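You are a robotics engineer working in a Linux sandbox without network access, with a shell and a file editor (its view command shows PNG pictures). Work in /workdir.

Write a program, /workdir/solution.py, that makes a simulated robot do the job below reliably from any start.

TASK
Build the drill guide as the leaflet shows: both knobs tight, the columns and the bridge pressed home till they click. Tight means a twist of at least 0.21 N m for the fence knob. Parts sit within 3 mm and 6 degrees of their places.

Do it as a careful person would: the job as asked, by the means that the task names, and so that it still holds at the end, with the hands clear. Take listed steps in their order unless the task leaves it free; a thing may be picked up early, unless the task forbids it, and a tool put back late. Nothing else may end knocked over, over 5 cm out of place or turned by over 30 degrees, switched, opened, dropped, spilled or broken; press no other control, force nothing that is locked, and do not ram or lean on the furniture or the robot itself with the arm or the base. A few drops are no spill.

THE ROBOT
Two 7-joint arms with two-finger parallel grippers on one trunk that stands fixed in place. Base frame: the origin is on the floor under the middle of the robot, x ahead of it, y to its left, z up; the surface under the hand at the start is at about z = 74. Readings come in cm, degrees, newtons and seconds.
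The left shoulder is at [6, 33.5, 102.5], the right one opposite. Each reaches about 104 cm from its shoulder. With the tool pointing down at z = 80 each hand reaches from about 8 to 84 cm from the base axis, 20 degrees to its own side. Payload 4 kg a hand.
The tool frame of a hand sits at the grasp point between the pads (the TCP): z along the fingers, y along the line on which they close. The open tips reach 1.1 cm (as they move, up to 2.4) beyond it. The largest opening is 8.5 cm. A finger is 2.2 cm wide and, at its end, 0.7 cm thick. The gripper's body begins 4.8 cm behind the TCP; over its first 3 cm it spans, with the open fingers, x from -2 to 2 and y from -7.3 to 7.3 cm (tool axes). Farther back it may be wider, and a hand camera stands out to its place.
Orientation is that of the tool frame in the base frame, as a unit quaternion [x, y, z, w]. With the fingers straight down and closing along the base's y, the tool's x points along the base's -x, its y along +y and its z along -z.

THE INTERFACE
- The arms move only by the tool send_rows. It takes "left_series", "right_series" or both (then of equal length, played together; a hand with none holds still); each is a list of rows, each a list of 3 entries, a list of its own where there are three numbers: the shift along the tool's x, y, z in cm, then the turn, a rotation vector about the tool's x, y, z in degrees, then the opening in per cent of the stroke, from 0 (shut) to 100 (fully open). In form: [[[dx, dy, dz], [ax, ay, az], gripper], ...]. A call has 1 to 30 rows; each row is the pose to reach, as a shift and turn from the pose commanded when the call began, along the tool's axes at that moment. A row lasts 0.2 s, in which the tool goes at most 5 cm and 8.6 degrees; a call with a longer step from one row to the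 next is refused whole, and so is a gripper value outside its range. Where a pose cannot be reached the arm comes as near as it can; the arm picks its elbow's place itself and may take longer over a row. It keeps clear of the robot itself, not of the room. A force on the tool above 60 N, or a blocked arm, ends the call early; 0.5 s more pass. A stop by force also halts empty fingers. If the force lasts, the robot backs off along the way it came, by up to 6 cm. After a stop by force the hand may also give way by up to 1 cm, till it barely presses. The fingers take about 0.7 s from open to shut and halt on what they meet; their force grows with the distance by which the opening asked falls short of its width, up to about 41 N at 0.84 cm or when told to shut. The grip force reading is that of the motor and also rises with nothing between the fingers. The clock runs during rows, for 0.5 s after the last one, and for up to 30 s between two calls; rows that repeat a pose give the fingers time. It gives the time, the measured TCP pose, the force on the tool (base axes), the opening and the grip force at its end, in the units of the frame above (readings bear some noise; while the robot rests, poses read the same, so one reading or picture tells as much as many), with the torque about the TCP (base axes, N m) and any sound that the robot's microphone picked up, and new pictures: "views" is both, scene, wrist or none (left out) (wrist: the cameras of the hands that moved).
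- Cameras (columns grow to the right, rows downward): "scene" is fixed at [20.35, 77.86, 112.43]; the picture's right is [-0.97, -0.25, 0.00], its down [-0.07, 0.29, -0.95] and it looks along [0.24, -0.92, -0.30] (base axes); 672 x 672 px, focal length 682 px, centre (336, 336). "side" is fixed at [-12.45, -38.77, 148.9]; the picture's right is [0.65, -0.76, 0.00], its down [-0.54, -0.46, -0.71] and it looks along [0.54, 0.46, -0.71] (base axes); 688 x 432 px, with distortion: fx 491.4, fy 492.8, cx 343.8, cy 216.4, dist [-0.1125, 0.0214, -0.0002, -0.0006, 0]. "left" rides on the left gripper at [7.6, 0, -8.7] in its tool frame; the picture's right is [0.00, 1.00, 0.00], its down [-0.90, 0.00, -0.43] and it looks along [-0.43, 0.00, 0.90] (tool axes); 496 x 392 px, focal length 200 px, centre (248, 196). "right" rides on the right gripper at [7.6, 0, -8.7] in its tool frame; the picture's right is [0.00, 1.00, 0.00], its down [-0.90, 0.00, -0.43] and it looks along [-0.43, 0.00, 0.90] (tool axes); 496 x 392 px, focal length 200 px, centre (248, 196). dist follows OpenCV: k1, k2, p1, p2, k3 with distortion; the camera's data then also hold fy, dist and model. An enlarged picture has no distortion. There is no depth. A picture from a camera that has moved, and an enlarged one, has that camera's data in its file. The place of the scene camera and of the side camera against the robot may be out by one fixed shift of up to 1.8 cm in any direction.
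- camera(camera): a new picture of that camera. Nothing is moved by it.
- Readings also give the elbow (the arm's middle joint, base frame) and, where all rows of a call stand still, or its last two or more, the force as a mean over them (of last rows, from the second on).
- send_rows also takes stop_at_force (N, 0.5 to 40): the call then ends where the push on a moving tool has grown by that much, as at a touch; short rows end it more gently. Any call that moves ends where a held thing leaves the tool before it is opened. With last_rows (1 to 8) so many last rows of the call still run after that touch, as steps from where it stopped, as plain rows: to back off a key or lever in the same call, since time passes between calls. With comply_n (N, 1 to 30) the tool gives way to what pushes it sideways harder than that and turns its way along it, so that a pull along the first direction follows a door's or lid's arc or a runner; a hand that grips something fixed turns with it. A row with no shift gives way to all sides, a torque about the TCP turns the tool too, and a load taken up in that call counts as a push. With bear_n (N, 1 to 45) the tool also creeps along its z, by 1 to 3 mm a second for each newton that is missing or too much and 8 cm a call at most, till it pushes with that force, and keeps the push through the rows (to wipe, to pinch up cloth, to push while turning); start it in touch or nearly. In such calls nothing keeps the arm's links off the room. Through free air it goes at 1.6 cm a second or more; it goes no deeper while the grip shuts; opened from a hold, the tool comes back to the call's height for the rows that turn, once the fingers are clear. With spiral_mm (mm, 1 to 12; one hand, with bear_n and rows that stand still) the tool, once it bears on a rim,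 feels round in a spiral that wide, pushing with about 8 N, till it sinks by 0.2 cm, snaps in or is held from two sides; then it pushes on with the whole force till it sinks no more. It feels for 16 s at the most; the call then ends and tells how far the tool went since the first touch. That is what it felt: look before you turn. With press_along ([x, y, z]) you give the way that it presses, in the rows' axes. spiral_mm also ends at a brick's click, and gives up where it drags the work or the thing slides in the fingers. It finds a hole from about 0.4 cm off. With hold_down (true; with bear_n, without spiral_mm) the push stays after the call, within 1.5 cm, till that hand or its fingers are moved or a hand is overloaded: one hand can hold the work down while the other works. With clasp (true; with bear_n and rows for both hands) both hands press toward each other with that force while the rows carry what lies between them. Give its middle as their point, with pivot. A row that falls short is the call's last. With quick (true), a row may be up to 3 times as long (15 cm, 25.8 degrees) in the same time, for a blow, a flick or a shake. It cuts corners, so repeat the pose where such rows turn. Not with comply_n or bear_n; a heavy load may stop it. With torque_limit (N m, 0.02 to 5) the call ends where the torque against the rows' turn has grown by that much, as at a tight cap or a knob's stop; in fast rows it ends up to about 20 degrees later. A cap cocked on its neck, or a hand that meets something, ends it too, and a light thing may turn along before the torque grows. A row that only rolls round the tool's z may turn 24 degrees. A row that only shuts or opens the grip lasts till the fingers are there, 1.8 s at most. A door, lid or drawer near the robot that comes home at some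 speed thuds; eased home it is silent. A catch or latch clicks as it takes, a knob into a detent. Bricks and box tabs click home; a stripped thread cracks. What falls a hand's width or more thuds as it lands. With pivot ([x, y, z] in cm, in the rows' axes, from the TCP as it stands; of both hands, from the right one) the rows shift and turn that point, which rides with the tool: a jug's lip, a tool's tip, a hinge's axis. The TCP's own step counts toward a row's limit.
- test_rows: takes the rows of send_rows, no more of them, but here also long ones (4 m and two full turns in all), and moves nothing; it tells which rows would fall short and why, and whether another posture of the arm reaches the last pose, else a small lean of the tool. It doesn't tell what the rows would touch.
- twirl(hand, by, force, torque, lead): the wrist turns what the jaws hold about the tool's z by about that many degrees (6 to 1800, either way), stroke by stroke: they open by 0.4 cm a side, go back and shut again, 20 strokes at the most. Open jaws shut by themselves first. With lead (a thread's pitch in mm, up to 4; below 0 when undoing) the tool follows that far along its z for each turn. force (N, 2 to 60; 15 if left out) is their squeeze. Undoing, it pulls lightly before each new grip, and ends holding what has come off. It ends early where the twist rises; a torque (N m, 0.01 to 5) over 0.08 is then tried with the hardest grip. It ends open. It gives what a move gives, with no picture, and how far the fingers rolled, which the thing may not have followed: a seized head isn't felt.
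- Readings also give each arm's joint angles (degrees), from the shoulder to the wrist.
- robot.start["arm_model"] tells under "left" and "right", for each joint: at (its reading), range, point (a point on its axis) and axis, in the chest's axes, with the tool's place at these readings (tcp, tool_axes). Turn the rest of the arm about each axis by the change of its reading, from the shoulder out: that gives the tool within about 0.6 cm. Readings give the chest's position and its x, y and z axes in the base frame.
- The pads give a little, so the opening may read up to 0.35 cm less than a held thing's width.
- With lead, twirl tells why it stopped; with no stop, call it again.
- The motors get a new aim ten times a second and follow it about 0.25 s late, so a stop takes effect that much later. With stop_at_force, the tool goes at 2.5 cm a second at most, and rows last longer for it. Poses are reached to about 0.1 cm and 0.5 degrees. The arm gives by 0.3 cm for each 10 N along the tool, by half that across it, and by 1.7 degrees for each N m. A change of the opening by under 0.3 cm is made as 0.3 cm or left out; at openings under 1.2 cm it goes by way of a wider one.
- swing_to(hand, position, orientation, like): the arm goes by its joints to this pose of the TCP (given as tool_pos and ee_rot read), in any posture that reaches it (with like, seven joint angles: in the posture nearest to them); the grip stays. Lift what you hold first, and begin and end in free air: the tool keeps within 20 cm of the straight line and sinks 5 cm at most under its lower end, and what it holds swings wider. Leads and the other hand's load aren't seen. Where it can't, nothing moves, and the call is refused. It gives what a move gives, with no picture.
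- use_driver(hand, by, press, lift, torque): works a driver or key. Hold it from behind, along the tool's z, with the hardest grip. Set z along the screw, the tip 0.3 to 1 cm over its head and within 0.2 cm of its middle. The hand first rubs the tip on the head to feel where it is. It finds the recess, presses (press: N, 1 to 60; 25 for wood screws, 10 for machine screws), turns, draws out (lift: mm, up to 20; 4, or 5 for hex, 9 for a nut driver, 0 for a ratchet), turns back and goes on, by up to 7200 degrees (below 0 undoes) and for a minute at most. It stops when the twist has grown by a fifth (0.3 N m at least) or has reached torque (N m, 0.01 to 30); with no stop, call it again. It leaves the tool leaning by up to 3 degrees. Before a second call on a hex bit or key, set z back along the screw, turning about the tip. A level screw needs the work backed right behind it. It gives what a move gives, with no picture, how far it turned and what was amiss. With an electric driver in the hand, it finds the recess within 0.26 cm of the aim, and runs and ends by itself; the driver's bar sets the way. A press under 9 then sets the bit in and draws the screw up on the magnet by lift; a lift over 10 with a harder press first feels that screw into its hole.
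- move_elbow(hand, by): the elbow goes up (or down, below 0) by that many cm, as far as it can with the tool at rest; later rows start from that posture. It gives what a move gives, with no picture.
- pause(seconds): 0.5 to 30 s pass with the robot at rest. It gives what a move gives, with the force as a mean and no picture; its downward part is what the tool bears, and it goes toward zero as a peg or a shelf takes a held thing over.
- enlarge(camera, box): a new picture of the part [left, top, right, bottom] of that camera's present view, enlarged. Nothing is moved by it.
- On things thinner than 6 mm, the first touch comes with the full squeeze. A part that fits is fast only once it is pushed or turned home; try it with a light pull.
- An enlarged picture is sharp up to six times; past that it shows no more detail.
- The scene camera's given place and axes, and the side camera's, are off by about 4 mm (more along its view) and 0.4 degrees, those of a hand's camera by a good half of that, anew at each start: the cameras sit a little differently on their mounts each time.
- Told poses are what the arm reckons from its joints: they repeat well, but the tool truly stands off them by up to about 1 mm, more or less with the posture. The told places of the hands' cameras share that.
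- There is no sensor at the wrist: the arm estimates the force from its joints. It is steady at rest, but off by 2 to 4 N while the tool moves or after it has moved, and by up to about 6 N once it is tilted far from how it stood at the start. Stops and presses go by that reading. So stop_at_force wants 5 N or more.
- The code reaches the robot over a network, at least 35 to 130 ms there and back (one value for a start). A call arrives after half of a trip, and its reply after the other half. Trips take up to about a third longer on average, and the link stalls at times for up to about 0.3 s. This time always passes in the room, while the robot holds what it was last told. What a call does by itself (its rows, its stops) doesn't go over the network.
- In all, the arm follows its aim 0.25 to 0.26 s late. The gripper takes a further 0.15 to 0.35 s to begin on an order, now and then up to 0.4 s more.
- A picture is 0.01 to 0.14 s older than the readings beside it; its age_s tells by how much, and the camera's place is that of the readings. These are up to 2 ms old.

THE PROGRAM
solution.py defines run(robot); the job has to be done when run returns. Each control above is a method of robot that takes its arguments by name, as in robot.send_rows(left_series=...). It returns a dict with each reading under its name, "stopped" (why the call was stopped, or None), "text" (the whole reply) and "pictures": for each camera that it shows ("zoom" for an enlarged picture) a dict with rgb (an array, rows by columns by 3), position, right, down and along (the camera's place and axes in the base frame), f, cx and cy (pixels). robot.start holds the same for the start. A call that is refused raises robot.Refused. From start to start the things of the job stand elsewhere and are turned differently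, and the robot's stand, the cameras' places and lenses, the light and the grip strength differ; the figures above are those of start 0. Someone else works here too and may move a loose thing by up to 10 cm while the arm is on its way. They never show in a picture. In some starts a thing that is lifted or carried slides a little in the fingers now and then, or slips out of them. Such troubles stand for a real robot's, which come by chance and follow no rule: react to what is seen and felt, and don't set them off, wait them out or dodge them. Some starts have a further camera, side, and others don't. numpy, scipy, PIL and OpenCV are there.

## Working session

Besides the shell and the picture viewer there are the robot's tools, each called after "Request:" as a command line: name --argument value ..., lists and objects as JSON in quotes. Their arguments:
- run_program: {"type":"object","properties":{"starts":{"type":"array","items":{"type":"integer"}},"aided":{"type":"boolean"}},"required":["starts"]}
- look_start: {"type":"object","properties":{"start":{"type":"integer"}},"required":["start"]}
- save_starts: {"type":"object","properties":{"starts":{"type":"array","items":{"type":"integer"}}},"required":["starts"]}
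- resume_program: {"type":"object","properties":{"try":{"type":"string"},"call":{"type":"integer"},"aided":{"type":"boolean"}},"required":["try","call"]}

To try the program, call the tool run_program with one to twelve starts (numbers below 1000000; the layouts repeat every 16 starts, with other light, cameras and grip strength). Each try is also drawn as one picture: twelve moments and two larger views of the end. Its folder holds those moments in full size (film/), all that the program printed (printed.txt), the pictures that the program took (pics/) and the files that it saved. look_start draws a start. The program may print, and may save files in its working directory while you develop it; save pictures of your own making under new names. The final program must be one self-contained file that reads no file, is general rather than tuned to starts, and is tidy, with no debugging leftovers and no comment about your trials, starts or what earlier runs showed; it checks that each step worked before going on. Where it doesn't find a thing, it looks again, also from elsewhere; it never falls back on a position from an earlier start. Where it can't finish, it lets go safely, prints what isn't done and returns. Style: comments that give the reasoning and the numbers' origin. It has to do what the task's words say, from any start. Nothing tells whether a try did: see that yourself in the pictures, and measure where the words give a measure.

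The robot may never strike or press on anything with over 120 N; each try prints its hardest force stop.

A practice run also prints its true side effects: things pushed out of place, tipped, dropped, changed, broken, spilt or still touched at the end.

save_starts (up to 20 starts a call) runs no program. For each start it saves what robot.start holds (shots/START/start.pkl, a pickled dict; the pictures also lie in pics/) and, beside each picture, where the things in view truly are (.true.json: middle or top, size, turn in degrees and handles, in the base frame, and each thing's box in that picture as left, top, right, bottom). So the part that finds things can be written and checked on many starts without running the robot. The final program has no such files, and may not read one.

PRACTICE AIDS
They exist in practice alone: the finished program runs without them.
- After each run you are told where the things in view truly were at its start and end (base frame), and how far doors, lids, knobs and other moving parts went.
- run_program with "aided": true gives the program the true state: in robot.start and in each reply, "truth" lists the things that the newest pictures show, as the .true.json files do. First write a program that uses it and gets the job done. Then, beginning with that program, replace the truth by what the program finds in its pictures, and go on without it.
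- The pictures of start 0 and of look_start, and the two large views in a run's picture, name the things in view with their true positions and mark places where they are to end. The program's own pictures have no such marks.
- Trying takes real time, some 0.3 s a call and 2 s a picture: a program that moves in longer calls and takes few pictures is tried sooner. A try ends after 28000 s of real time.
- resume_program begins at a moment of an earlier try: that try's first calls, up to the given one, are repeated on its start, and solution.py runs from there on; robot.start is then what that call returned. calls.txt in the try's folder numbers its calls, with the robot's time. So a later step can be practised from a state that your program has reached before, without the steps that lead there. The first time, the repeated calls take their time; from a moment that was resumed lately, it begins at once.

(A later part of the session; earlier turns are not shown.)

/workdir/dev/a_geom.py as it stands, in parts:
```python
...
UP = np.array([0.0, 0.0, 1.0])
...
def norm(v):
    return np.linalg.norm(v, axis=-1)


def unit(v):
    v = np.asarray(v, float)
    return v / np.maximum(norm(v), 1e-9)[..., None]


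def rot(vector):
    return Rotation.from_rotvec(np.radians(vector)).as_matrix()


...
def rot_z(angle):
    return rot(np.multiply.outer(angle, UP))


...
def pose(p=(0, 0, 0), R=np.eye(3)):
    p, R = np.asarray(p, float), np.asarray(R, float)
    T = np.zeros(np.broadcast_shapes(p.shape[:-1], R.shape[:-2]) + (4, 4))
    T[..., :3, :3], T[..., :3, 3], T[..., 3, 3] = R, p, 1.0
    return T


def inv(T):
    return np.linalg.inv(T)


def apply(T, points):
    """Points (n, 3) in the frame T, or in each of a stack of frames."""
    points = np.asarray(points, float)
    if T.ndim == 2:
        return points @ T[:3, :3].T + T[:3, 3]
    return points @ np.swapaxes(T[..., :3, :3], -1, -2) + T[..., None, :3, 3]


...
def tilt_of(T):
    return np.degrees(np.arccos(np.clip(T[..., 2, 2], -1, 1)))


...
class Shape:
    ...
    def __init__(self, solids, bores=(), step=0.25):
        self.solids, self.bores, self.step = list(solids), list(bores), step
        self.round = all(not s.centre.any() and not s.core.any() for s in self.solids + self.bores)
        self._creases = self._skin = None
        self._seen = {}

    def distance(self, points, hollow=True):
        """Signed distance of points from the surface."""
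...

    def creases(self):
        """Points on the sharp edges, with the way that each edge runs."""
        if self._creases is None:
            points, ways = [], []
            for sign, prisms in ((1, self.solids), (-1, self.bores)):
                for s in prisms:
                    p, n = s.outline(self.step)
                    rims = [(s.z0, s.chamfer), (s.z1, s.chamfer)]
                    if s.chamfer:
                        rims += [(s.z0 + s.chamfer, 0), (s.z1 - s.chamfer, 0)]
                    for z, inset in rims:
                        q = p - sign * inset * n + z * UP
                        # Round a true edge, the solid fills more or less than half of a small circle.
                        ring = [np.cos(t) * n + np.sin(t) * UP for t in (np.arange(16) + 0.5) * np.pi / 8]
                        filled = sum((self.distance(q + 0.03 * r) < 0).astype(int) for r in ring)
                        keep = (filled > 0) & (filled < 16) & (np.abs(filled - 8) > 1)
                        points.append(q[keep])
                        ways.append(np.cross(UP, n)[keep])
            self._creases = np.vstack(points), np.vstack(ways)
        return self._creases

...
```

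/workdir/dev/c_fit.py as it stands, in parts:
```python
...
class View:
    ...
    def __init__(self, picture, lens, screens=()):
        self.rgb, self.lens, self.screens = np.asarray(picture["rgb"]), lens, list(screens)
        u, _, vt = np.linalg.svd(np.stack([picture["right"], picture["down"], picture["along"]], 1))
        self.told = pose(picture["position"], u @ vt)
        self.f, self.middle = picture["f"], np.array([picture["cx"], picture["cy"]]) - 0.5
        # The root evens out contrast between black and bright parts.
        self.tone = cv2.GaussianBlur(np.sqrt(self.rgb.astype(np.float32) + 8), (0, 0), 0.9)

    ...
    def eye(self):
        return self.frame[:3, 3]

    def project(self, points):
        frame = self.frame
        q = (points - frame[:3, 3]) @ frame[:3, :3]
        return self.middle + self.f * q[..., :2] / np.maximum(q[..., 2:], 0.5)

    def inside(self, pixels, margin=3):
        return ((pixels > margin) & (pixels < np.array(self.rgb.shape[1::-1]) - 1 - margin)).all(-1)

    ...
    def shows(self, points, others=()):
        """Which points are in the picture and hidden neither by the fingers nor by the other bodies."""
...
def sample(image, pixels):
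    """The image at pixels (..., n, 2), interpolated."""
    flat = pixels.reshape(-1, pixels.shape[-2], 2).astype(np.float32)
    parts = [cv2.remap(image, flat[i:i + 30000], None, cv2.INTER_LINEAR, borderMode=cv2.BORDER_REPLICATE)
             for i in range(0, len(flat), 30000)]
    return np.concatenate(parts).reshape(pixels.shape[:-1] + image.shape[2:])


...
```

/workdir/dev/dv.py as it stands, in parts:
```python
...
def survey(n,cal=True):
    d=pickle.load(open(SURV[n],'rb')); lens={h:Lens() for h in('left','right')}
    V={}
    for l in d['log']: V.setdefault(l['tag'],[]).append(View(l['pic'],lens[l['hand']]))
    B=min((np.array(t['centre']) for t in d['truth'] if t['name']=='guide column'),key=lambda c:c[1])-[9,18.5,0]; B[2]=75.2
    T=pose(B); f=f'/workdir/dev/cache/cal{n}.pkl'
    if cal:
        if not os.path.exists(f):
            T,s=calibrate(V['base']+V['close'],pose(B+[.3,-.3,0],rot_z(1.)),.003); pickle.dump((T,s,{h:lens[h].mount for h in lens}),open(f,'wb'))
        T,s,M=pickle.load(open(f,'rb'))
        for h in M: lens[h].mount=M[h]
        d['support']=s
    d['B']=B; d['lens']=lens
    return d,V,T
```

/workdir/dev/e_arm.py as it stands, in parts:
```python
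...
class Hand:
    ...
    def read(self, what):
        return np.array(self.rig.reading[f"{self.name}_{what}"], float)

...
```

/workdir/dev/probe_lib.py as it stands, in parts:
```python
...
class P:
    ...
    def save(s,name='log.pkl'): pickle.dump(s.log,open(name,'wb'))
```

```bash
cd /workdir/dev; cat > d_find.py <<'EOF'


# ---------------------------------------------------------------------------
# Maps of the bench, and finding things on it
# ---------------------------------------------------------------------------

class Grid:
    """Square cells over a piece of the bench; maps on it are indexed [y, x]."""

    def __init__(self, low, high, step):
        self.low, self.step = np.array(low[:2], float), step
        self.size = tuple(int(n) + 1 for n in (np.array(high[:2]) - self.low) / step)

    def points(self):
        x, y = np.meshgrid(*(self.low[k] + self.step * np.arange(self.size[k]) for k in (0, 1)))
        return np.stack([x, y, 0 * x], -1)

    def cells(self, points):
        """Indices into a flattened map."""
        x, y = (np.clip((points[..., k] - self.low[k]) / self.step + 0.5, 0, self.size[k] - 1).astype(np.int32)
                for k in (0, 1))
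        return y * self.size[0] + x

    def heights(self, bodies, floor):
        """The floor raised to the top of the bodies; each prism counts as flat-topped and solid below."""
        out = np.broadcast_to(floor, self.size[::-1]).astype(np.float32)
        for shape, T in bodies:
            for corners in shape.corners():
                points = apply(T, corners)
                outline = cv2.convexHull(np.rint(16 * (points[:, :2] - self.low) / self.step).astype(np.int32))
                mask = cv2.fillConvexPoly(np.zeros(out.shape, np.uint8), outline, 1, shift=4) > 0
                out[mask] = np.maximum(out[mask], points[:, 2].max())
        return out


def disc_kernel(radius):
    return cv2.getStructuringElement(cv2.MORPH_ELLIPSE, (2 * int(round(radius)) + 1,) * 2)


BOARD_RGB = np.array([140, 118, 91], np.float32)  # the board's brown under middling light


def ramp(value, zero, one):
    return np.clip((value - zero) / (one - zero), 0, 1)


def colour_map(view, colour):
    """How much each pixel looks like a colour, 0 to 1.

    Brightness and hue are logarithms taken against the board's brown, so the light and the camera drop
    out. The bounds lie between what the parts and what their backgrounds (board, grey table, wood) read.
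    """
    rgb = np.log(cv2.GaussianBlur(view.rgb.astype(np.float32), (0, 0), 0.7) * view.lens.gains / BOARD_RGB + 0.05)
    light, red, blue = rgb[..., 1], rgb[..., 0] - rgb[..., 1], rgb[..., 2] - rgb[..., 1]
    if colour == "teal":
        return ramp(red, -0.24, -0.36) * ramp(blue, 0.55, 0.4)
    if colour == "blue":
        return ramp(blue, 0.42, 0.58)
    if colour == "red":
        return ramp(red + 0.6 * np.minimum(blue, 0), 0.17, 0.35)
    if colour == "brass":
        return ramp(-blue - 1.2 * np.maximum(red, 0), 0.15, 0.45)
    if colour == "board":
        return ramp(np.hypot(red, blue), 0.17, 0.1) * ramp(abs(light + 0.2), 0.8, 0.5)
    # Grey lies at red -0.135, blue 0.2.
    grey = ramp(0.2 * blue - 0.135 * red, 0.015, 0.04) * ramp(red, -0.36, -0.26) * ramp(blue, 0.55, 0.4)
    if colour == "black":  # the camera's lamp turns black tops grey
        return np.maximum(ramp(light, -0.8, -1.2), grey * ramp(light, 0.28, 0.0))
    if colour == "white":
        return grey * ramp(light, 0.36, 0.56)
    rough = cv2.GaussianBlur(abs(light - cv2.GaussianBlur(light, (0, 0), 2)), (0, 0), 3)
    if colour == "coil":
        return cv2.GaussianBlur(grey, (0, 0), 2) * ramp(rough, 0.03, 0.1)
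    return ramp(rough, 0.005, 0.04)  # steel mirrors its surroundings and shows only as streaks


def overlay(views, colour, grid, levels):
    """How much the views agree that each cell on each level has the colour."""
    total = np.zeros((len(levels),) + grid.size[::-1] + (2,), np.float32)
    for view in views:
        free = np.full(view.rgb.shape[:2], 1, np.float32)
        for shape, T in view.screens:
            for corners in shape.corners():
                cv2.fillConvexPoly(free, cv2.convexHull(view.project(apply(T, corners)).astype(np.int32)), 0)
        blur = 0.3 * grid.step * view.f / max(view.eye[2] - levels[0], 5)
        layers = cv2.GaussianBlur(np.dstack([colour_map(view, colour) * free, free]), (0, 0), max(blur, 0.5))
        K = np.array([[view.f, 0, view.middle[0]], [0, view.f, view.middle[1]], [0, 0, 1]]) @ inv(view.frame)[:3]
        for i, z in enumerate(levels):
            H = K @ [[grid.step, 0, grid.low[0]], [0, grid.step, grid.low[1]], [0, 0, z], [0, 0, 1]]
            ahead = (grid.points()[..., :2] - grid.low) / grid.step @ H[2, :2] + H[2, 2] > 1
            total[i] += cv2.warpPerspective(layers, H, grid.size, flags=cv2.INTER_LINEAR | cv2.WARP_INVERSE_MAP) \
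                * ahead[..., None]
    return total[..., 0] / (total[..., 1] + 0.2)


def largest_patch(mask, grid):
    """The points of the largest connected patch of a map."""
    labels, count = ndimage.label(mask)
    if not count:
        return np.zeros((0, 2), np.float32)
    return grid.points()[labels == np.bincount(labels[mask]).argmax()][:, :2].astype(np.float32)


def attitudes(kind):
    """The turns in which a part may lie, so close together that its ends are at most 0.4 cm from one of them."""
    step = min(30.0, np.degrees(0.8 / kind.radius))
    rests = list(kind.rests)
    if kind.round and kind.radius < 2.5:  # short round parts also lean on the board's edge
        rests += [rot([0, tilt, 0]) for tilt in ((40, 65) if kind.reversible else (35, 65, 115, 145))]
    turns = []
    for R in rests:
        span = 360 * (np.hypot(R[0, 2], R[1, 2]) if kind.round else 1)
        turns += [rot_z(yaw) @ R for yaw in np.linspace(0, 360, int(span / step) + 1, endpoint=False)]
    return turns


def spread(points, count):
    return points[np.random.default_rng(0).permutation(len(points))[:count]]


def guesses(kind, views, grid, grounds, count):
    """Poses in which the part, lying on a ground, would fill a patch of its colour. Best first."""
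    ground_grid, grounds = grounds
    floor, rise = grounds[0].min(), 0.6
    volume = overlay(views, kind.colour, grid, floor + rise * np.arange(int((kind.height + 5) / rise)))
    layer = volume[0].size

    def coloured(points):
        level = np.clip((points[..., 2] - floor) / rise + 0.5, 0, len(volume) - 1).astype(np.int32)
        return volume.ravel()[level * layer + grid.cells(points)].mean(-1)

    skin, normals, painted = kind.shape.skin()
    hint = cv2.dilate(volume.max(0), disc_kernel(min(kind.radius / 2, 2) / grid.step))
    spots, found = grid.points()[hint > 0.4], []
    for R in attitudes(kind) if len(spots) else ():
        points, facing = (skin - kind.middle) @ R.T, normals @ R[2]
        inner = spread(points[painted & (facing > -0.3)], 24)
        # Just outside the outline the colour should be gone; this tells a part from a wide patch.
        outer = points + 0.8 * unit((normals @ R.T) * [1, 1, 0])
        outer = spread(outer[painted & (abs(facing) < 0.8) & (kind.shape.distance(outer @ R + kind.middle, False) > 0.6)], 24)
        under = spread(points[facing < -0.3], 30)
        rested = None
        for ground in grounds:
            z = (ground.ravel()[ground_grid.cells(spots[:, None] + under)] - under[:, 2]).max(1)
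            z = np.maximum(z, floor - points[:, 2].min())
            fresh = np.ones(len(z), bool) if rested is None else z > rested + 0.3
            rested, at = z, (spots + np.outer(z, UP))[fresh]
            merit = coloured(at[:, None] + inner) - 0.7 * coloured(at[:, None] + outer)
            for _ in range(6):
                if not len(at) or merit.max() < 0.12:
                    break
                best = merit.argmax()
                found.append((merit[best], pose(at[best] - R @ kind.middle, R)))
                merit[norm(at - at[best]) < min(kind.radius, 2.5)] = -1
    # The best few turns at each of the best places.
    poses = []
    for _, T in sorted(found, key=lambda f: -f[0]):
        rivals = [P for P in poses if norm(apply(P, kind.middle) - apply(T, kind.middle)) < 2]
        tilt = [P for P in rivals if abs(tilt_of(P) - tilt_of(T)) < 10]
        if len(poses) < count and len(tilt) < (2 if kind.round else 3):
            poses.append(T)
    return poses


def likeness(kind, T, views, others):
    """The share of the part's painted surface that shows its colour."""
    points, normals, painted = kind.shape.skin()
    points, normals = apply(T, points[painted]), normals[painted] @ T[:3, :3].T
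    shares = []
    for view in views:
        facing = spread(points[(unit(view.eye - points) * normals).sum(1) > 0.5], 60)
        facing = facing[view.shows(facing, others)]
        if len(facing):
            if (kind.colour, id(view.lens.gains)) not in view.colours:
                view.colours[kind.colour, id(view.lens.gains)] = colour_map(view, kind.colour)
            shares += list(sample(view.colours[kind.colour, id(view.lens.gains)], view.project(facing)[None])[0])
    return np.mean(shares) if shares else 0.0
EOF
python3 - <<'EOF'
s=open('a_geom.py').read()
s=s.replace("self._creases = self._skin = None","self._creases = self._skin = self._corners = None")
s=s.replace('''    def creases(self):''','''    def corners(self):
        """For each prism, points whose hull it is."""
        if self._corners is None:
            self._corners = []
            for s in self.solids:
                ways = rot_z(np.arange(0, 360, 15 if s.radius else 90) + 0.01)[:, :2, 0]
                rim = (np.sign(ways) * s.core + s.radius * ways) @ s.axes.T + s.centre
                self._corners.append(np.array([(x, y, z) for x, y in rim for z in (s.z0, s.z1)]))
        return self._corners

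    def creases(self):''')
open('a_geom.py','w').write(s)
s=open('c_fit.py').read()
s=s.replace('''        # The root evens''','''        self.colours = {}
        # The root evens''')
open('c_fit.py','w').write(s)
s=open('dv.py').read()
s=s.replace("    d['B']=B;","""    g=np.array([(x,y,0) for x in np.arange(-19,13,1.) for y in np.arange(-28,29,1.)])+B
    for l in lens.values():
        l.gains=(BOARD_RGB/np.median(np.vstack([sample(v.rgb,v.project(g)[v.inside(v.project(g))][None])[0] for v in V['survey'] if v.lens is l]),0)).astype(np.float32)
    d['B']=B;""")
open('dv.py','w').write(s)
EOF
cat > t3.py <<'EOF'
from dv import *
ims=[]
for n in map(int,sys.argv[1:]):
    d,V,T=survey(n); B=d['B']; G=Grid(B+[-28,-50,0],B+[40,58,0],.3)
    o=lambda c,z:overlay(V['survey'],c,G,[75.2+z])[0]
    for cs in ([('white',-1.2),('board',0),('blue',1)],[('black',1),('teal',1),('coil',4)],[('red',.5),('brass',1.5),('steel',.7)]):
        ims.append((np.dstack([o(*c) for c in cs])*255).astype(np.uint8).transpose(1,0,2)[::-1,::-1])
save('../m1.png',ims,3)
EOF
python3 t3.py 16 19 22 28 31
```

```text
(no output)
```

View /workdir/m1.png

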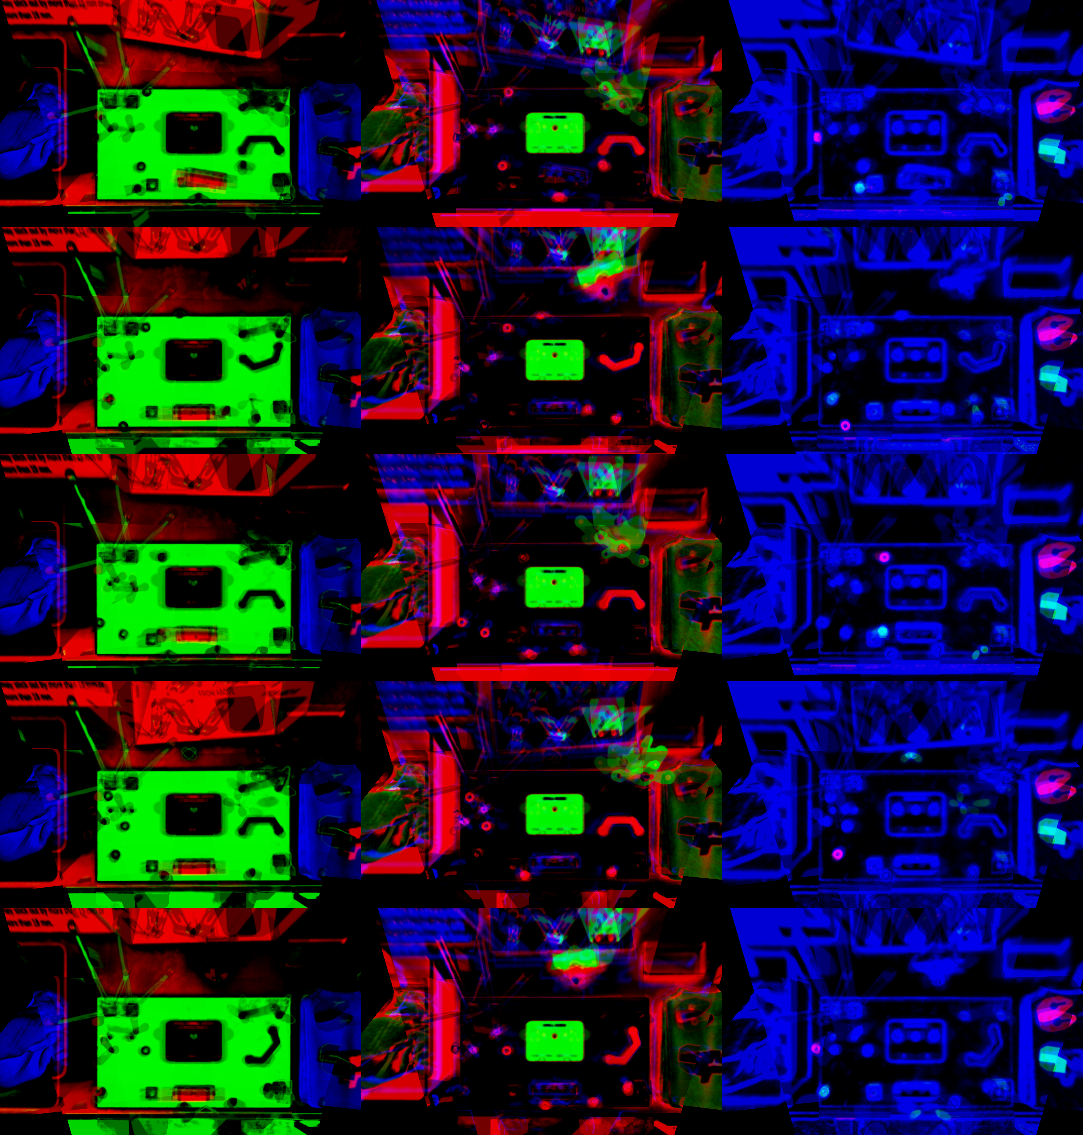

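```bash
cd /workdir; ls; ls dev; wc -l dev/*.py; cat dev/a_geom.py
```

```text
dev
leaflet.png
m1.png
m2.png
m_scene.png
m_w0.png
m_w1.png
pics
runs
shots
show_truth.py
solution.py
start0
M13left.pkl
M13right.pkl
a_geom.py
b_parts.py
c_fit.py
cache
d_find.py
dv.py
e_arm.py
kin.py
kin_body.py
meas.py
mont.py
p12.py
p_survey.py
probe_lib.py
t1.py
t2.py
t3.py
t_cal.py
t_dims.py
  261 dev/a_geom.py
   81 dev/b_parts.py
  212 dev/c_fit.py
  177 dev/d_find.py
   39 dev/dv.py
  158 dev/e_arm.py
   23 dev/kin.py
   17 dev/kin_body.py
   34 dev/meas.py
   10 dev/mont.py
   41 dev/p12.py
   44 dev/p_survey.py
   62 dev/probe_lib.py
    5 dev/t1.py
   29 dev/t2.py
    8 dev/t3.py
   29 dev/t_cal.py
   44 dev/t_dims.py
 1274 total
import itertools

import cv2
import numpy as np
from scipy import ndimage
from scipy.spatial.transform import Rotation

UP = np.array([0.0, 0.0, 1.0])


# ---------------------------------------------------------------------------
# Poses (4 x 4 matrices; cm and degrees throughout)
# ---------------------------------------------------------------------------

def norm(v):
    return np.linalg.norm(v, axis=-1)


def unit(v):
    v = np.asarray(v, float)
    return v / np.maximum(norm(v), 1e-9)[..., None]


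def rot(vector):
    return Rotation.from_rotvec(np.radians(vector)).as_matrix()


def rotvec(R):
    return np.degrees(Rotation.from_matrix(R).as_rotvec())


def rot_z(angle):
    return rot(np.multiply.outer(angle, UP))


def rot_between(a, b):
    """The shortest turn that takes direction a to direction b."""
    axis = np.cross(a, b)
    angle = np.degrees(np.arctan2(norm(axis), np.dot(a, b)))
    if norm(axis) < 1e-6:
        axis = np.cross(a, [0.6, 0.48, 0.64])
    return rot(unit(axis) * angle)


def angle_about(a, b, axis):
    return np.degrees(np.arctan2((np.cross(a, b) * axis).sum(-1), (a * b).sum(-1)))


def wrap(angle):
    return (angle + 180.0) % 360.0 - 180.0


def pose(p=(0, 0, 0), R=np.eye(3)):
    p, R = np.asarray(p, float), np.asarray(R, float)
    T = np.zeros(np.broadcast_shapes(p.shape[:-1], R.shape[:-2]) + (4, 4))
    T[..., :3, :3], T[..., :3, 3], T[..., 3, 3] = R, p, 1.0
    return T


def inv(T):
    return np.linalg.inv(T)


def apply(T, points):
    """Points (n, 3) in the frame T, or in each of a stack of frames."""
    points = np.asarray(points, float)
    if T.ndim == 2:
        return points @ T[:3, :3].T + T[:3, 3]
    return points @ np.swapaxes(T[..., :3, :3], -1, -2) + T[..., None, :3, 3]


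def shifted(T, shift):
    T = T.copy()
    T[..., :3, 3] += shift
    return T


def near(a, b, cm, degrees):
    return norm(a[:3, 3] - b[:3, 3]) < cm and norm(rotvec(a[:3, :3].T @ b[:3, :3])) < degrees


def tilt_of(T):
    return np.degrees(np.arccos(np.clip(T[..., 2, 2], -1, 1)))


def yaw_of(T):
    return np.degrees(np.arctan2(T[1, 0], T[0, 0]))


# ---------------------------------------------------------------------------
# Shapes: one description serves for pictures, for hiding and for clearance
# ---------------------------------------------------------------------------

class Prism:
    """An upright prism on a rounded rectangle; a cylinder is the fully rounded case."""

    def __init__(self, x, y, half_x, half_y, z0, z1, radius=0.0, turn=0.0, chamfer=0.0, paint=True):
        self.centre = np.array([x, y], float)
        self.core = np.array([half_x, half_y], float) - radius
        self.z0, self.z1, self.radius, self.chamfer = z0, z1, radius, chamfer
        self.axes = rot_z(turn)[:2, :2]
        self.paint = paint  # whether it has the colour that the shape is known by

    def across(self, points):
        """Signed distance from the side wall."""
        q = np.abs((points[..., :2] - self.centre) @ self.axes) - self.core
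        a, b = q[..., 0], q[..., 1]
        return np.hypot(np.maximum(a, 0), np.maximum(b, 0)) + np.minimum(np.maximum(a, b), 0) - self.radius

    def along(self, points):
        return np.maximum(self.z0 - points[..., 2], points[..., 2] - self.z1)

    def outline(self, step):
        """Points round the wall, and their outward normals."""
        points, normals = [], []
        corners = self.core * np.array([[1, 1], [-1, 1], [-1, -1], [1, -1]])
        arc = max(2, int(np.ceil(self.radius * np.pi / 2 / step)))
        for k in range(4):
            angles = (k + np.append((np.arange(arc) + 0.5) / arc, 1)) * np.pi / 2
            ways = np.stack([np.cos(angles), np.sin(angles)], -1)
            if self.radius > 0:
                points += list(corners[k] + self.radius * ways[:-1])
                normals += list(ways[:-1])
            side = corners[(k + 1) % 4] - corners[k]
            count = int(round(norm(side) / step))
            for i in range(count):
                points.append(corners[k] + side * (i + 0.5) / count + self.radius * ways[-1])
                normals.append(ways[-1])
        flat = np.zeros((len(points), 1))
        return (np.hstack([np.array(points) @ self.axes.T + self.centre, flat]),
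                np.hstack([np.array(normals) @ self.axes.T, flat]))


def disc(diameter, z0, z1, x=0.0, y=0.0, **more):
    return Prism(x, y, diameter / 2, diameter / 2, z0, z1, diameter / 2, **more)


def box(x0, x1, y0, y1, z0, z1, radius=0.0, **more):
    return Prism((x0 + x1) / 2, (y0 + y1) / 2, abs(x1 - x0) / 2, abs(y1 - y0) / 2, z0, z1, radius, **more)


def bar(a, b, width, z0, z1):
    """A strip with round ends from a to b."""
    a, b = np.array(a, float), np.array(b, float)
    turn = np.degrees(np.arctan2(*(b - a)[::-1]))
    return Prism(*(a + b) / 2, norm(b - a) / 2 + width / 2, width / 2, z0, z1, width / 2, turn)


class Shape:
    """A union of prisms less some bores."""

    def __init__(self, solids, bores=(), step=0.25):
        self.solids, self.bores, self.step = list(solids), list(bores), step
        self.round = all(not s.centre.any() and not s.core.any() for s in self.solids + self.bores)
        self._creases = self._skin = self._corners = None
        self._seen = {}

    def distance(self, points, hollow=True):
        """Signed distance of points from the surface."""
        nearest = np.full(points.shape[:-1], np.inf)
        for s in self.solids:
            a, b = s.across(points), s.along(points)
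            d = np.hypot(np.maximum(a, 0), np.maximum(b, 0)) + np.minimum(np.maximum(a, b), 0)
            nearest = np.minimum(nearest, np.maximum(d, (a + b + s.chamfer) * 0.707) if s.chamfer else d)
        for s in self.bores if hollow else ():
            a, b = s.across(points), s.along(points)
            mouth = np.clip(s.chamfer + b, 0, s.chamfer)
            nearest = np.maximum(nearest, -np.maximum(a - mouth, b - 0.1))
        return nearest

    def corners(self):
        """For each prism, points whose hull it is."""
        if self._corners is None:
            self._corners = []
            for s in self.solids:
                ways = rot_z(np.arange(0, 360, 15 if s.radius else 90) + 0.01)[:, :2, 0]
                rim = (np.sign(ways) * s.core + s.radius * ways) @ s.axes.T + s.centre
                self._corners.append(np.array([(x, y, z) for x, y in rim for z in (s.z0, s.z1)]))
        return self._corners

    def creases(self):
        """Points on the sharp edges, with the way that each edge runs."""
        if self._creases is None:
            points, ways = [], []
            for sign, prisms in ((1, self.solids), (-1, self.bores)):
                for s in prisms:
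                    p, n = s.outline(self.step)
                    rims = [(s.z0, s.chamfer), (s.z1, s.chamfer)]
                    if s.chamfer:
                        rims += [(s.z0 + s.chamfer, 0), (s.z1 - s.chamfer, 0)]
                    for z, inset in rims:
                        q = p - sign * inset * n + z * UP
                        # Round a true edge, the solid fills more or less than half of a small circle.
                        ring = [np.cos(t) * n + np.sin(t) * UP for t in (np.arange(16) + 0.5) * np.pi / 8]
                        filled = sum((self.distance(q + 0.03 * r) < 0).astype(int) for r in ring)
                        keep = (filled > 0) & (filled < 16) & (np.abs(filled - 8) > 1)
                        points.append(q[keep])
                        ways.append(np.cross(UP, n)[keep])
            self._creases = np.vstack(points), np.vstack(ways)
        return self._creases

    def flanks(self, eye):
        """Points on the lines where the side walls turn away from an eye."""
        points = [np.zeros((0, 3))]
        for s in self.solids:
            if not hasattr(s, "rim"):
                s.rim = s.outline(0.06 if s.radius else 0.1)[0]
            rays = s.rim[:, :2] - eye[:2]
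            ahead = s.centre - eye[:2]
            if s.across(eye) > 0.5:
                bearing = np.arctan2(rays @ [-ahead[1], ahead[0]], rays @ ahead)
                count = max(1, int((s.z1 - s.z0 - 2 * s.chamfer) / self.step))
                heights = s.z0 + s.chamfer + (np.arange(count) + 0.5) / count * (s.z1 - s.z0 - 2 * s.chamfer)
                points += [s.rim[k] + np.outer(heights, UP) for k in (bearing.argmin(), bearing.argmax())]
        return np.vstack(points)

    def hides(self, points, eye, margin, first):
        """Which points it hides from an eye: steps along each ray by the free distance."""
        ways, ends = unit(eye - points), norm(eye - points) - 2.5
        out, gone = np.zeros(len(points), bool), np.full(len(points), first)
        live = np.arange(len(points))
        while len(live):
            d = self.distance(points[live] + ways[live] * gone[live, None]) - margin
            out[live[d < 0]] = True
            gone[live] += np.maximum(d, 0.06 + 0.08 * gone[live])
            live = live[(d >= 0) & (gone[live] < ends[live])]
        return out

    def edges(self, eye):
        """The edge points that an eye can see, with their directions."""
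        spun = rot_z(np.degrees(np.arctan2(eye[1], eye[0]))) if self.round else np.eye(3)
        eye = eye @ spun
        flanks = self.flanks(eye)
        points, ways = self.creases()
        points, ways = np.vstack([points, flanks]), np.vstack([ways, np.tile(UP, (len(flanks), 1))])
        # What is hidden changes slowly with the eye's place, so it is kept for cells of about 6 degrees.
        cell = tuple(np.round(10 * unit(eye))) + (round(4 * np.log(norm(eye))), len(points))
        if cell not in self._seen:
            self._seen[cell] = (self.distance(points) > -0.03) & ~self.hides(points, eye, -0.015, 0.1)
        keep = self._seen[cell]
        return points[keep] @ spun.T, ways[keep] @ spun.T

    def skin(self):
        """Points all over the surface, some 3 mm apart, their normals and whether they are painted."""
        if self._skin is None:
            points, normals, painted = [], [], []
            step = max(0.3, self.step)
            for s in self.solids:
                p, n = s.outline(step)
                count = max(2, int(round((s.z1 - s.z0) / step)))
                walls = [(p + (s.z0 + (i + 0.5) / count * (s.z1 - s.z0)) * UP, n) for i in range(count)]
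                xs, ys = (np.arange(p[:, k].min() + step / 3, p[:, k].max(), step) for k in (0, 1))
                grid = np.array([(x, y, 0.0) for x in xs for y in ys]).reshape(-1, 3)
                faces = [(grid + z * UP, np.tile(sign * UP, (len(grid), 1))) for z, sign in ((s.z0, -1), (s.z1, 1))]
                for q, m in walls + faces:
                    keep = (self.distance(q + 0.1 * m) > 0.05) & (self.distance(q - 0.1 * m) < 0)
                    points.append(q[keep])
                    normals.append(m[keep])
                    painted.append(np.full(keep.sum(), s.paint))
            self._skin = np.vstack(points), np.vstack(normals), np.concatenate(painted)
        return self._skin
```

```bash
cd /workdir; cat dev/b_parts.py
```

```text
# ---------------------------------------------------------------------------
# The kit. Sizes were measured in enlarged pictures of the parts. Each part's
# origin is under its axis, and its frame is turned as it sits in the guide:
# x from the fence toward the lettering, y along the line of the columns.
# ---------------------------------------------------------------------------

class Kind:
    """A kind of part.

    grips: (centre, width, height of the band that the pads can bear on, ways to close).
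    rests: turns about x and y in which it can lie. Round parts are also sought leaning.
    """

    def __init__(self, name, colour, shape, grips=(), rests=((0, 0),), reversible=False):
        self.name, self.colour, self.shape, self.grips = name, colour, shape, grips
        self.rests = [rot([a, b, 0]) for a, b in rests]
        self.round, self.reversible = shape.round, reversible
        points, _, painted = shape.skin()
        self.middle = points[painted].mean(0) * ([0, 0, 1] if self.round else 1)
        self.height = max(s.z1 for s in shape.solids)
        self.radius = norm(points - self.middle).max()


ANY_WAY, ACROSS = range(0, 360, 15), (0, 180)
BOTH_ENDS, ONE_END = ((0, 0), (0, 90), (0, 180)), ((0, 0), (0, 90))
COLUMN_AT = [np.array([1.5, y, 0.0]) for y in (-5.5, 5.5)]  # in the base's frame, as are the next two
STUD_AT = [np.array([-4.3, y, 0.0]) for y in (-3.5, 3.5)]
BUSH_AT = np.array([1.5, 0.0, 0.0])
PLATE, BOSS, STUD = 1.2, 3.8, 3.75  # heights of the base's plate, bosses and studs
LUG_AT = np.array([-2.8, 2.5, 0.0])  # in the carriage's frame

BASE = Kind("base", "teal", Shape(
    [box(-6, 6, -8.5, 8.5, 0, PLATE, 1.4)] + [disc(3.2, PLATE, BOSS, *at[:2]) for at in COLUMN_AT]
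    + [disc(0.6, PLATE, STUD, *at[:2], paint=False) for at in STUD_AT],
    [disc(2.1, 0, PLATE, *BUSH_AT[:2])] + [disc(1.45, PLATE, BOSS, *at[:2], chamfer=0.12) for at in COLUMN_AT],
    step=0.35))
FENCE = Kind("fence", "white", Shape(
    [box(-1.8, 1.8, -6.5, 6.5, 1.0, 2.2), box(-1.8, -1.35, -6.5, 6.5, 0, 1.0, paint=False)],
    [disc(0.77, 1.0, 2.2, 0.5, y) for y in (-3.5, 3.5)], step=0.3),
    [((0, y, 1.6), 3.6, 1.2, ACROSS) for y in (0, -1.5, 1.5)],
    ((0, 0), (0, 18), (0, 180), (0, -90), (0, 74)))
BUSH = Kind("bush", "brass", Shape(
    [disc(2.65, 1.1, 2.2), disc(2.0, 0, 1.1)], [disc(0.8, 0, 2.2, chamfer=0.08)]),
    [((0, 0, 1.65), 2.6, 1.1, ANY_WAY)], BOTH_ENDS)
KNOB = Kind("knob", "black", Shape(
    [disc(2.8, 0.9, 2.1), disc(1.4, 0, 0.9)], [disc(0.66, 0, 2.1)]),
    [((0, 0, 1.5), 2.8, 1.2, ANY_WAY)], BOTH_ENDS)
COLUMN = Kind("column", "steel", Shape([disc(1.4, 0, 16.6, chamfer=0.18)], step=0.2),
              [((0, 0, z), 1.4, 4.0, ANY_WAY) for z in (14.4, 11.5, 8.3)], ONE_END, reversible=True)
SEAT = Kind("spring seat", "black", Shape([disc(2.75, 0, 1.0)], [disc(1.5, 0, 1.0, chamfer=0.08)]),
            [((0, 0, 0.5), 2.75, 1.0, ANY_WAY)], ONE_END, reversible=True)
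SPRING = Kind("spring", "coil", Shape([disc(2.05, 0, 6.0)], [disc(1.65, 0, 6.0)]),
              [((0, 0, z), 2.05, 3.0, ANY_WAY) for z in (4.5, 3.0)], ONE_END, reversible=True)
CARRIAGE = Kind("carriage", "teal", Shape(
    [disc(2.4, 0, 1.1, paint=False), disc(3.6, 1.1, 5.2, paint=False), disc(4.2, 5.2, 8.2),
     box(-0.9, 0.9, -5.5, 5.5, 5.2, 8.2), disc(3.0, 5.2, 8.2, 0, -5.5), disc(3.0, 5.2, 8.2, 0, 5.5),
     bar((0, 0), LUG_AT[:2], 2.1, 7.0, 8.2), disc(2.05, 8.2, 8.47, paint=False), disc(1.05, 8.47, 10.8, paint=False)],
    [disc(1.5, 5.2, 8.2, 0, y) for y in (-5.5, 5.5)] + [disc(0.88, 7.0, 8.2, *LUG_AT[:2])], step=0.3),
    [((0, 0, 6.9), 4.2, 2.6, (20, 28, 200, 208)), ((0, 0, 3.4), 3.6, 3.0, ANY_WAY)],
    ((0, 0), (0, 80), (0, -75), (0, -100), (0, 150), (0, -150)))
RING = Kind("stop ring", "red", Shape([disc(2.55, 0, 1.2)], [disc(1.5, 0, 1.2, chamfer=0.06)]),
            [((0, 0, 0.6), 2.55, 1.2, ANY_WAY)], ONE_END, reversible=True)
STOP = Kind("depth stop", "brass", Shape([disc(1.8, 4.5, 6.0), disc(0.8, 0, 4.5, paint=False)], step=0.2),
            [((0, 0, 5.25), 1.8, 1.5, ANY_WAY)], BOTH_ENDS)
BRIDGE = Kind("bridge", "black", Shape(
    [disc(2.7, 0, 1.6, 0, y) for y in (-5.5, 5.5)] + [bar((0, s * 5.5), (3.4, s * 3.4), 1.8, 0, 1.6) for s in (-1, 1)]
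    + [bar((3.4, -3.4), (3.4, 3.4), 1.8, 0, 1.6)], [disc(1.45, 0, 1.0, 0, y) for y in (-5.5, 5.5)], step=0.3),
    [((3.4, 0, 0.8), 1.8, 1.6, ACROSS)], ((0, 0), (0, 180)))

# The parts board: origin on its top, under the place that it leaves for the base.
BOARD_THICK = 1.2
BOARD = Shape([box(-20, 13, -29, 29, -BOARD_THICK, 0)], step=0.6)
COLUMN_RACK = [np.array([9.0, y, 0.0]) for y in (18.5, 25.0)]
FIXTURES = Shape(
    [box(-17.2, -13.6, 10.7, 14.3, 0, 1.5, 0.3), box(-15.8, -12.2, -27.3, -23.7, 0, 4.5, 0.3),
     box(-15.5, -13.3, -5, 5, 0, 1.2)]
    + [box(x - 1.6, x + 1.6, y - 1.6, y + 1.6, 0, 3.0, 0.3) for x, y, _ in COLUMN_RACK]
    + [disc(1.3, 0, 2.0, 1, y) for y in (18.5, 25.0)]
    + [disc(d, 0, top, 7.4, y) for y in (-25.5, -14.5) for d, top in ((2.2, 5.6), (1.2, 6.8))], step=0.3)
```

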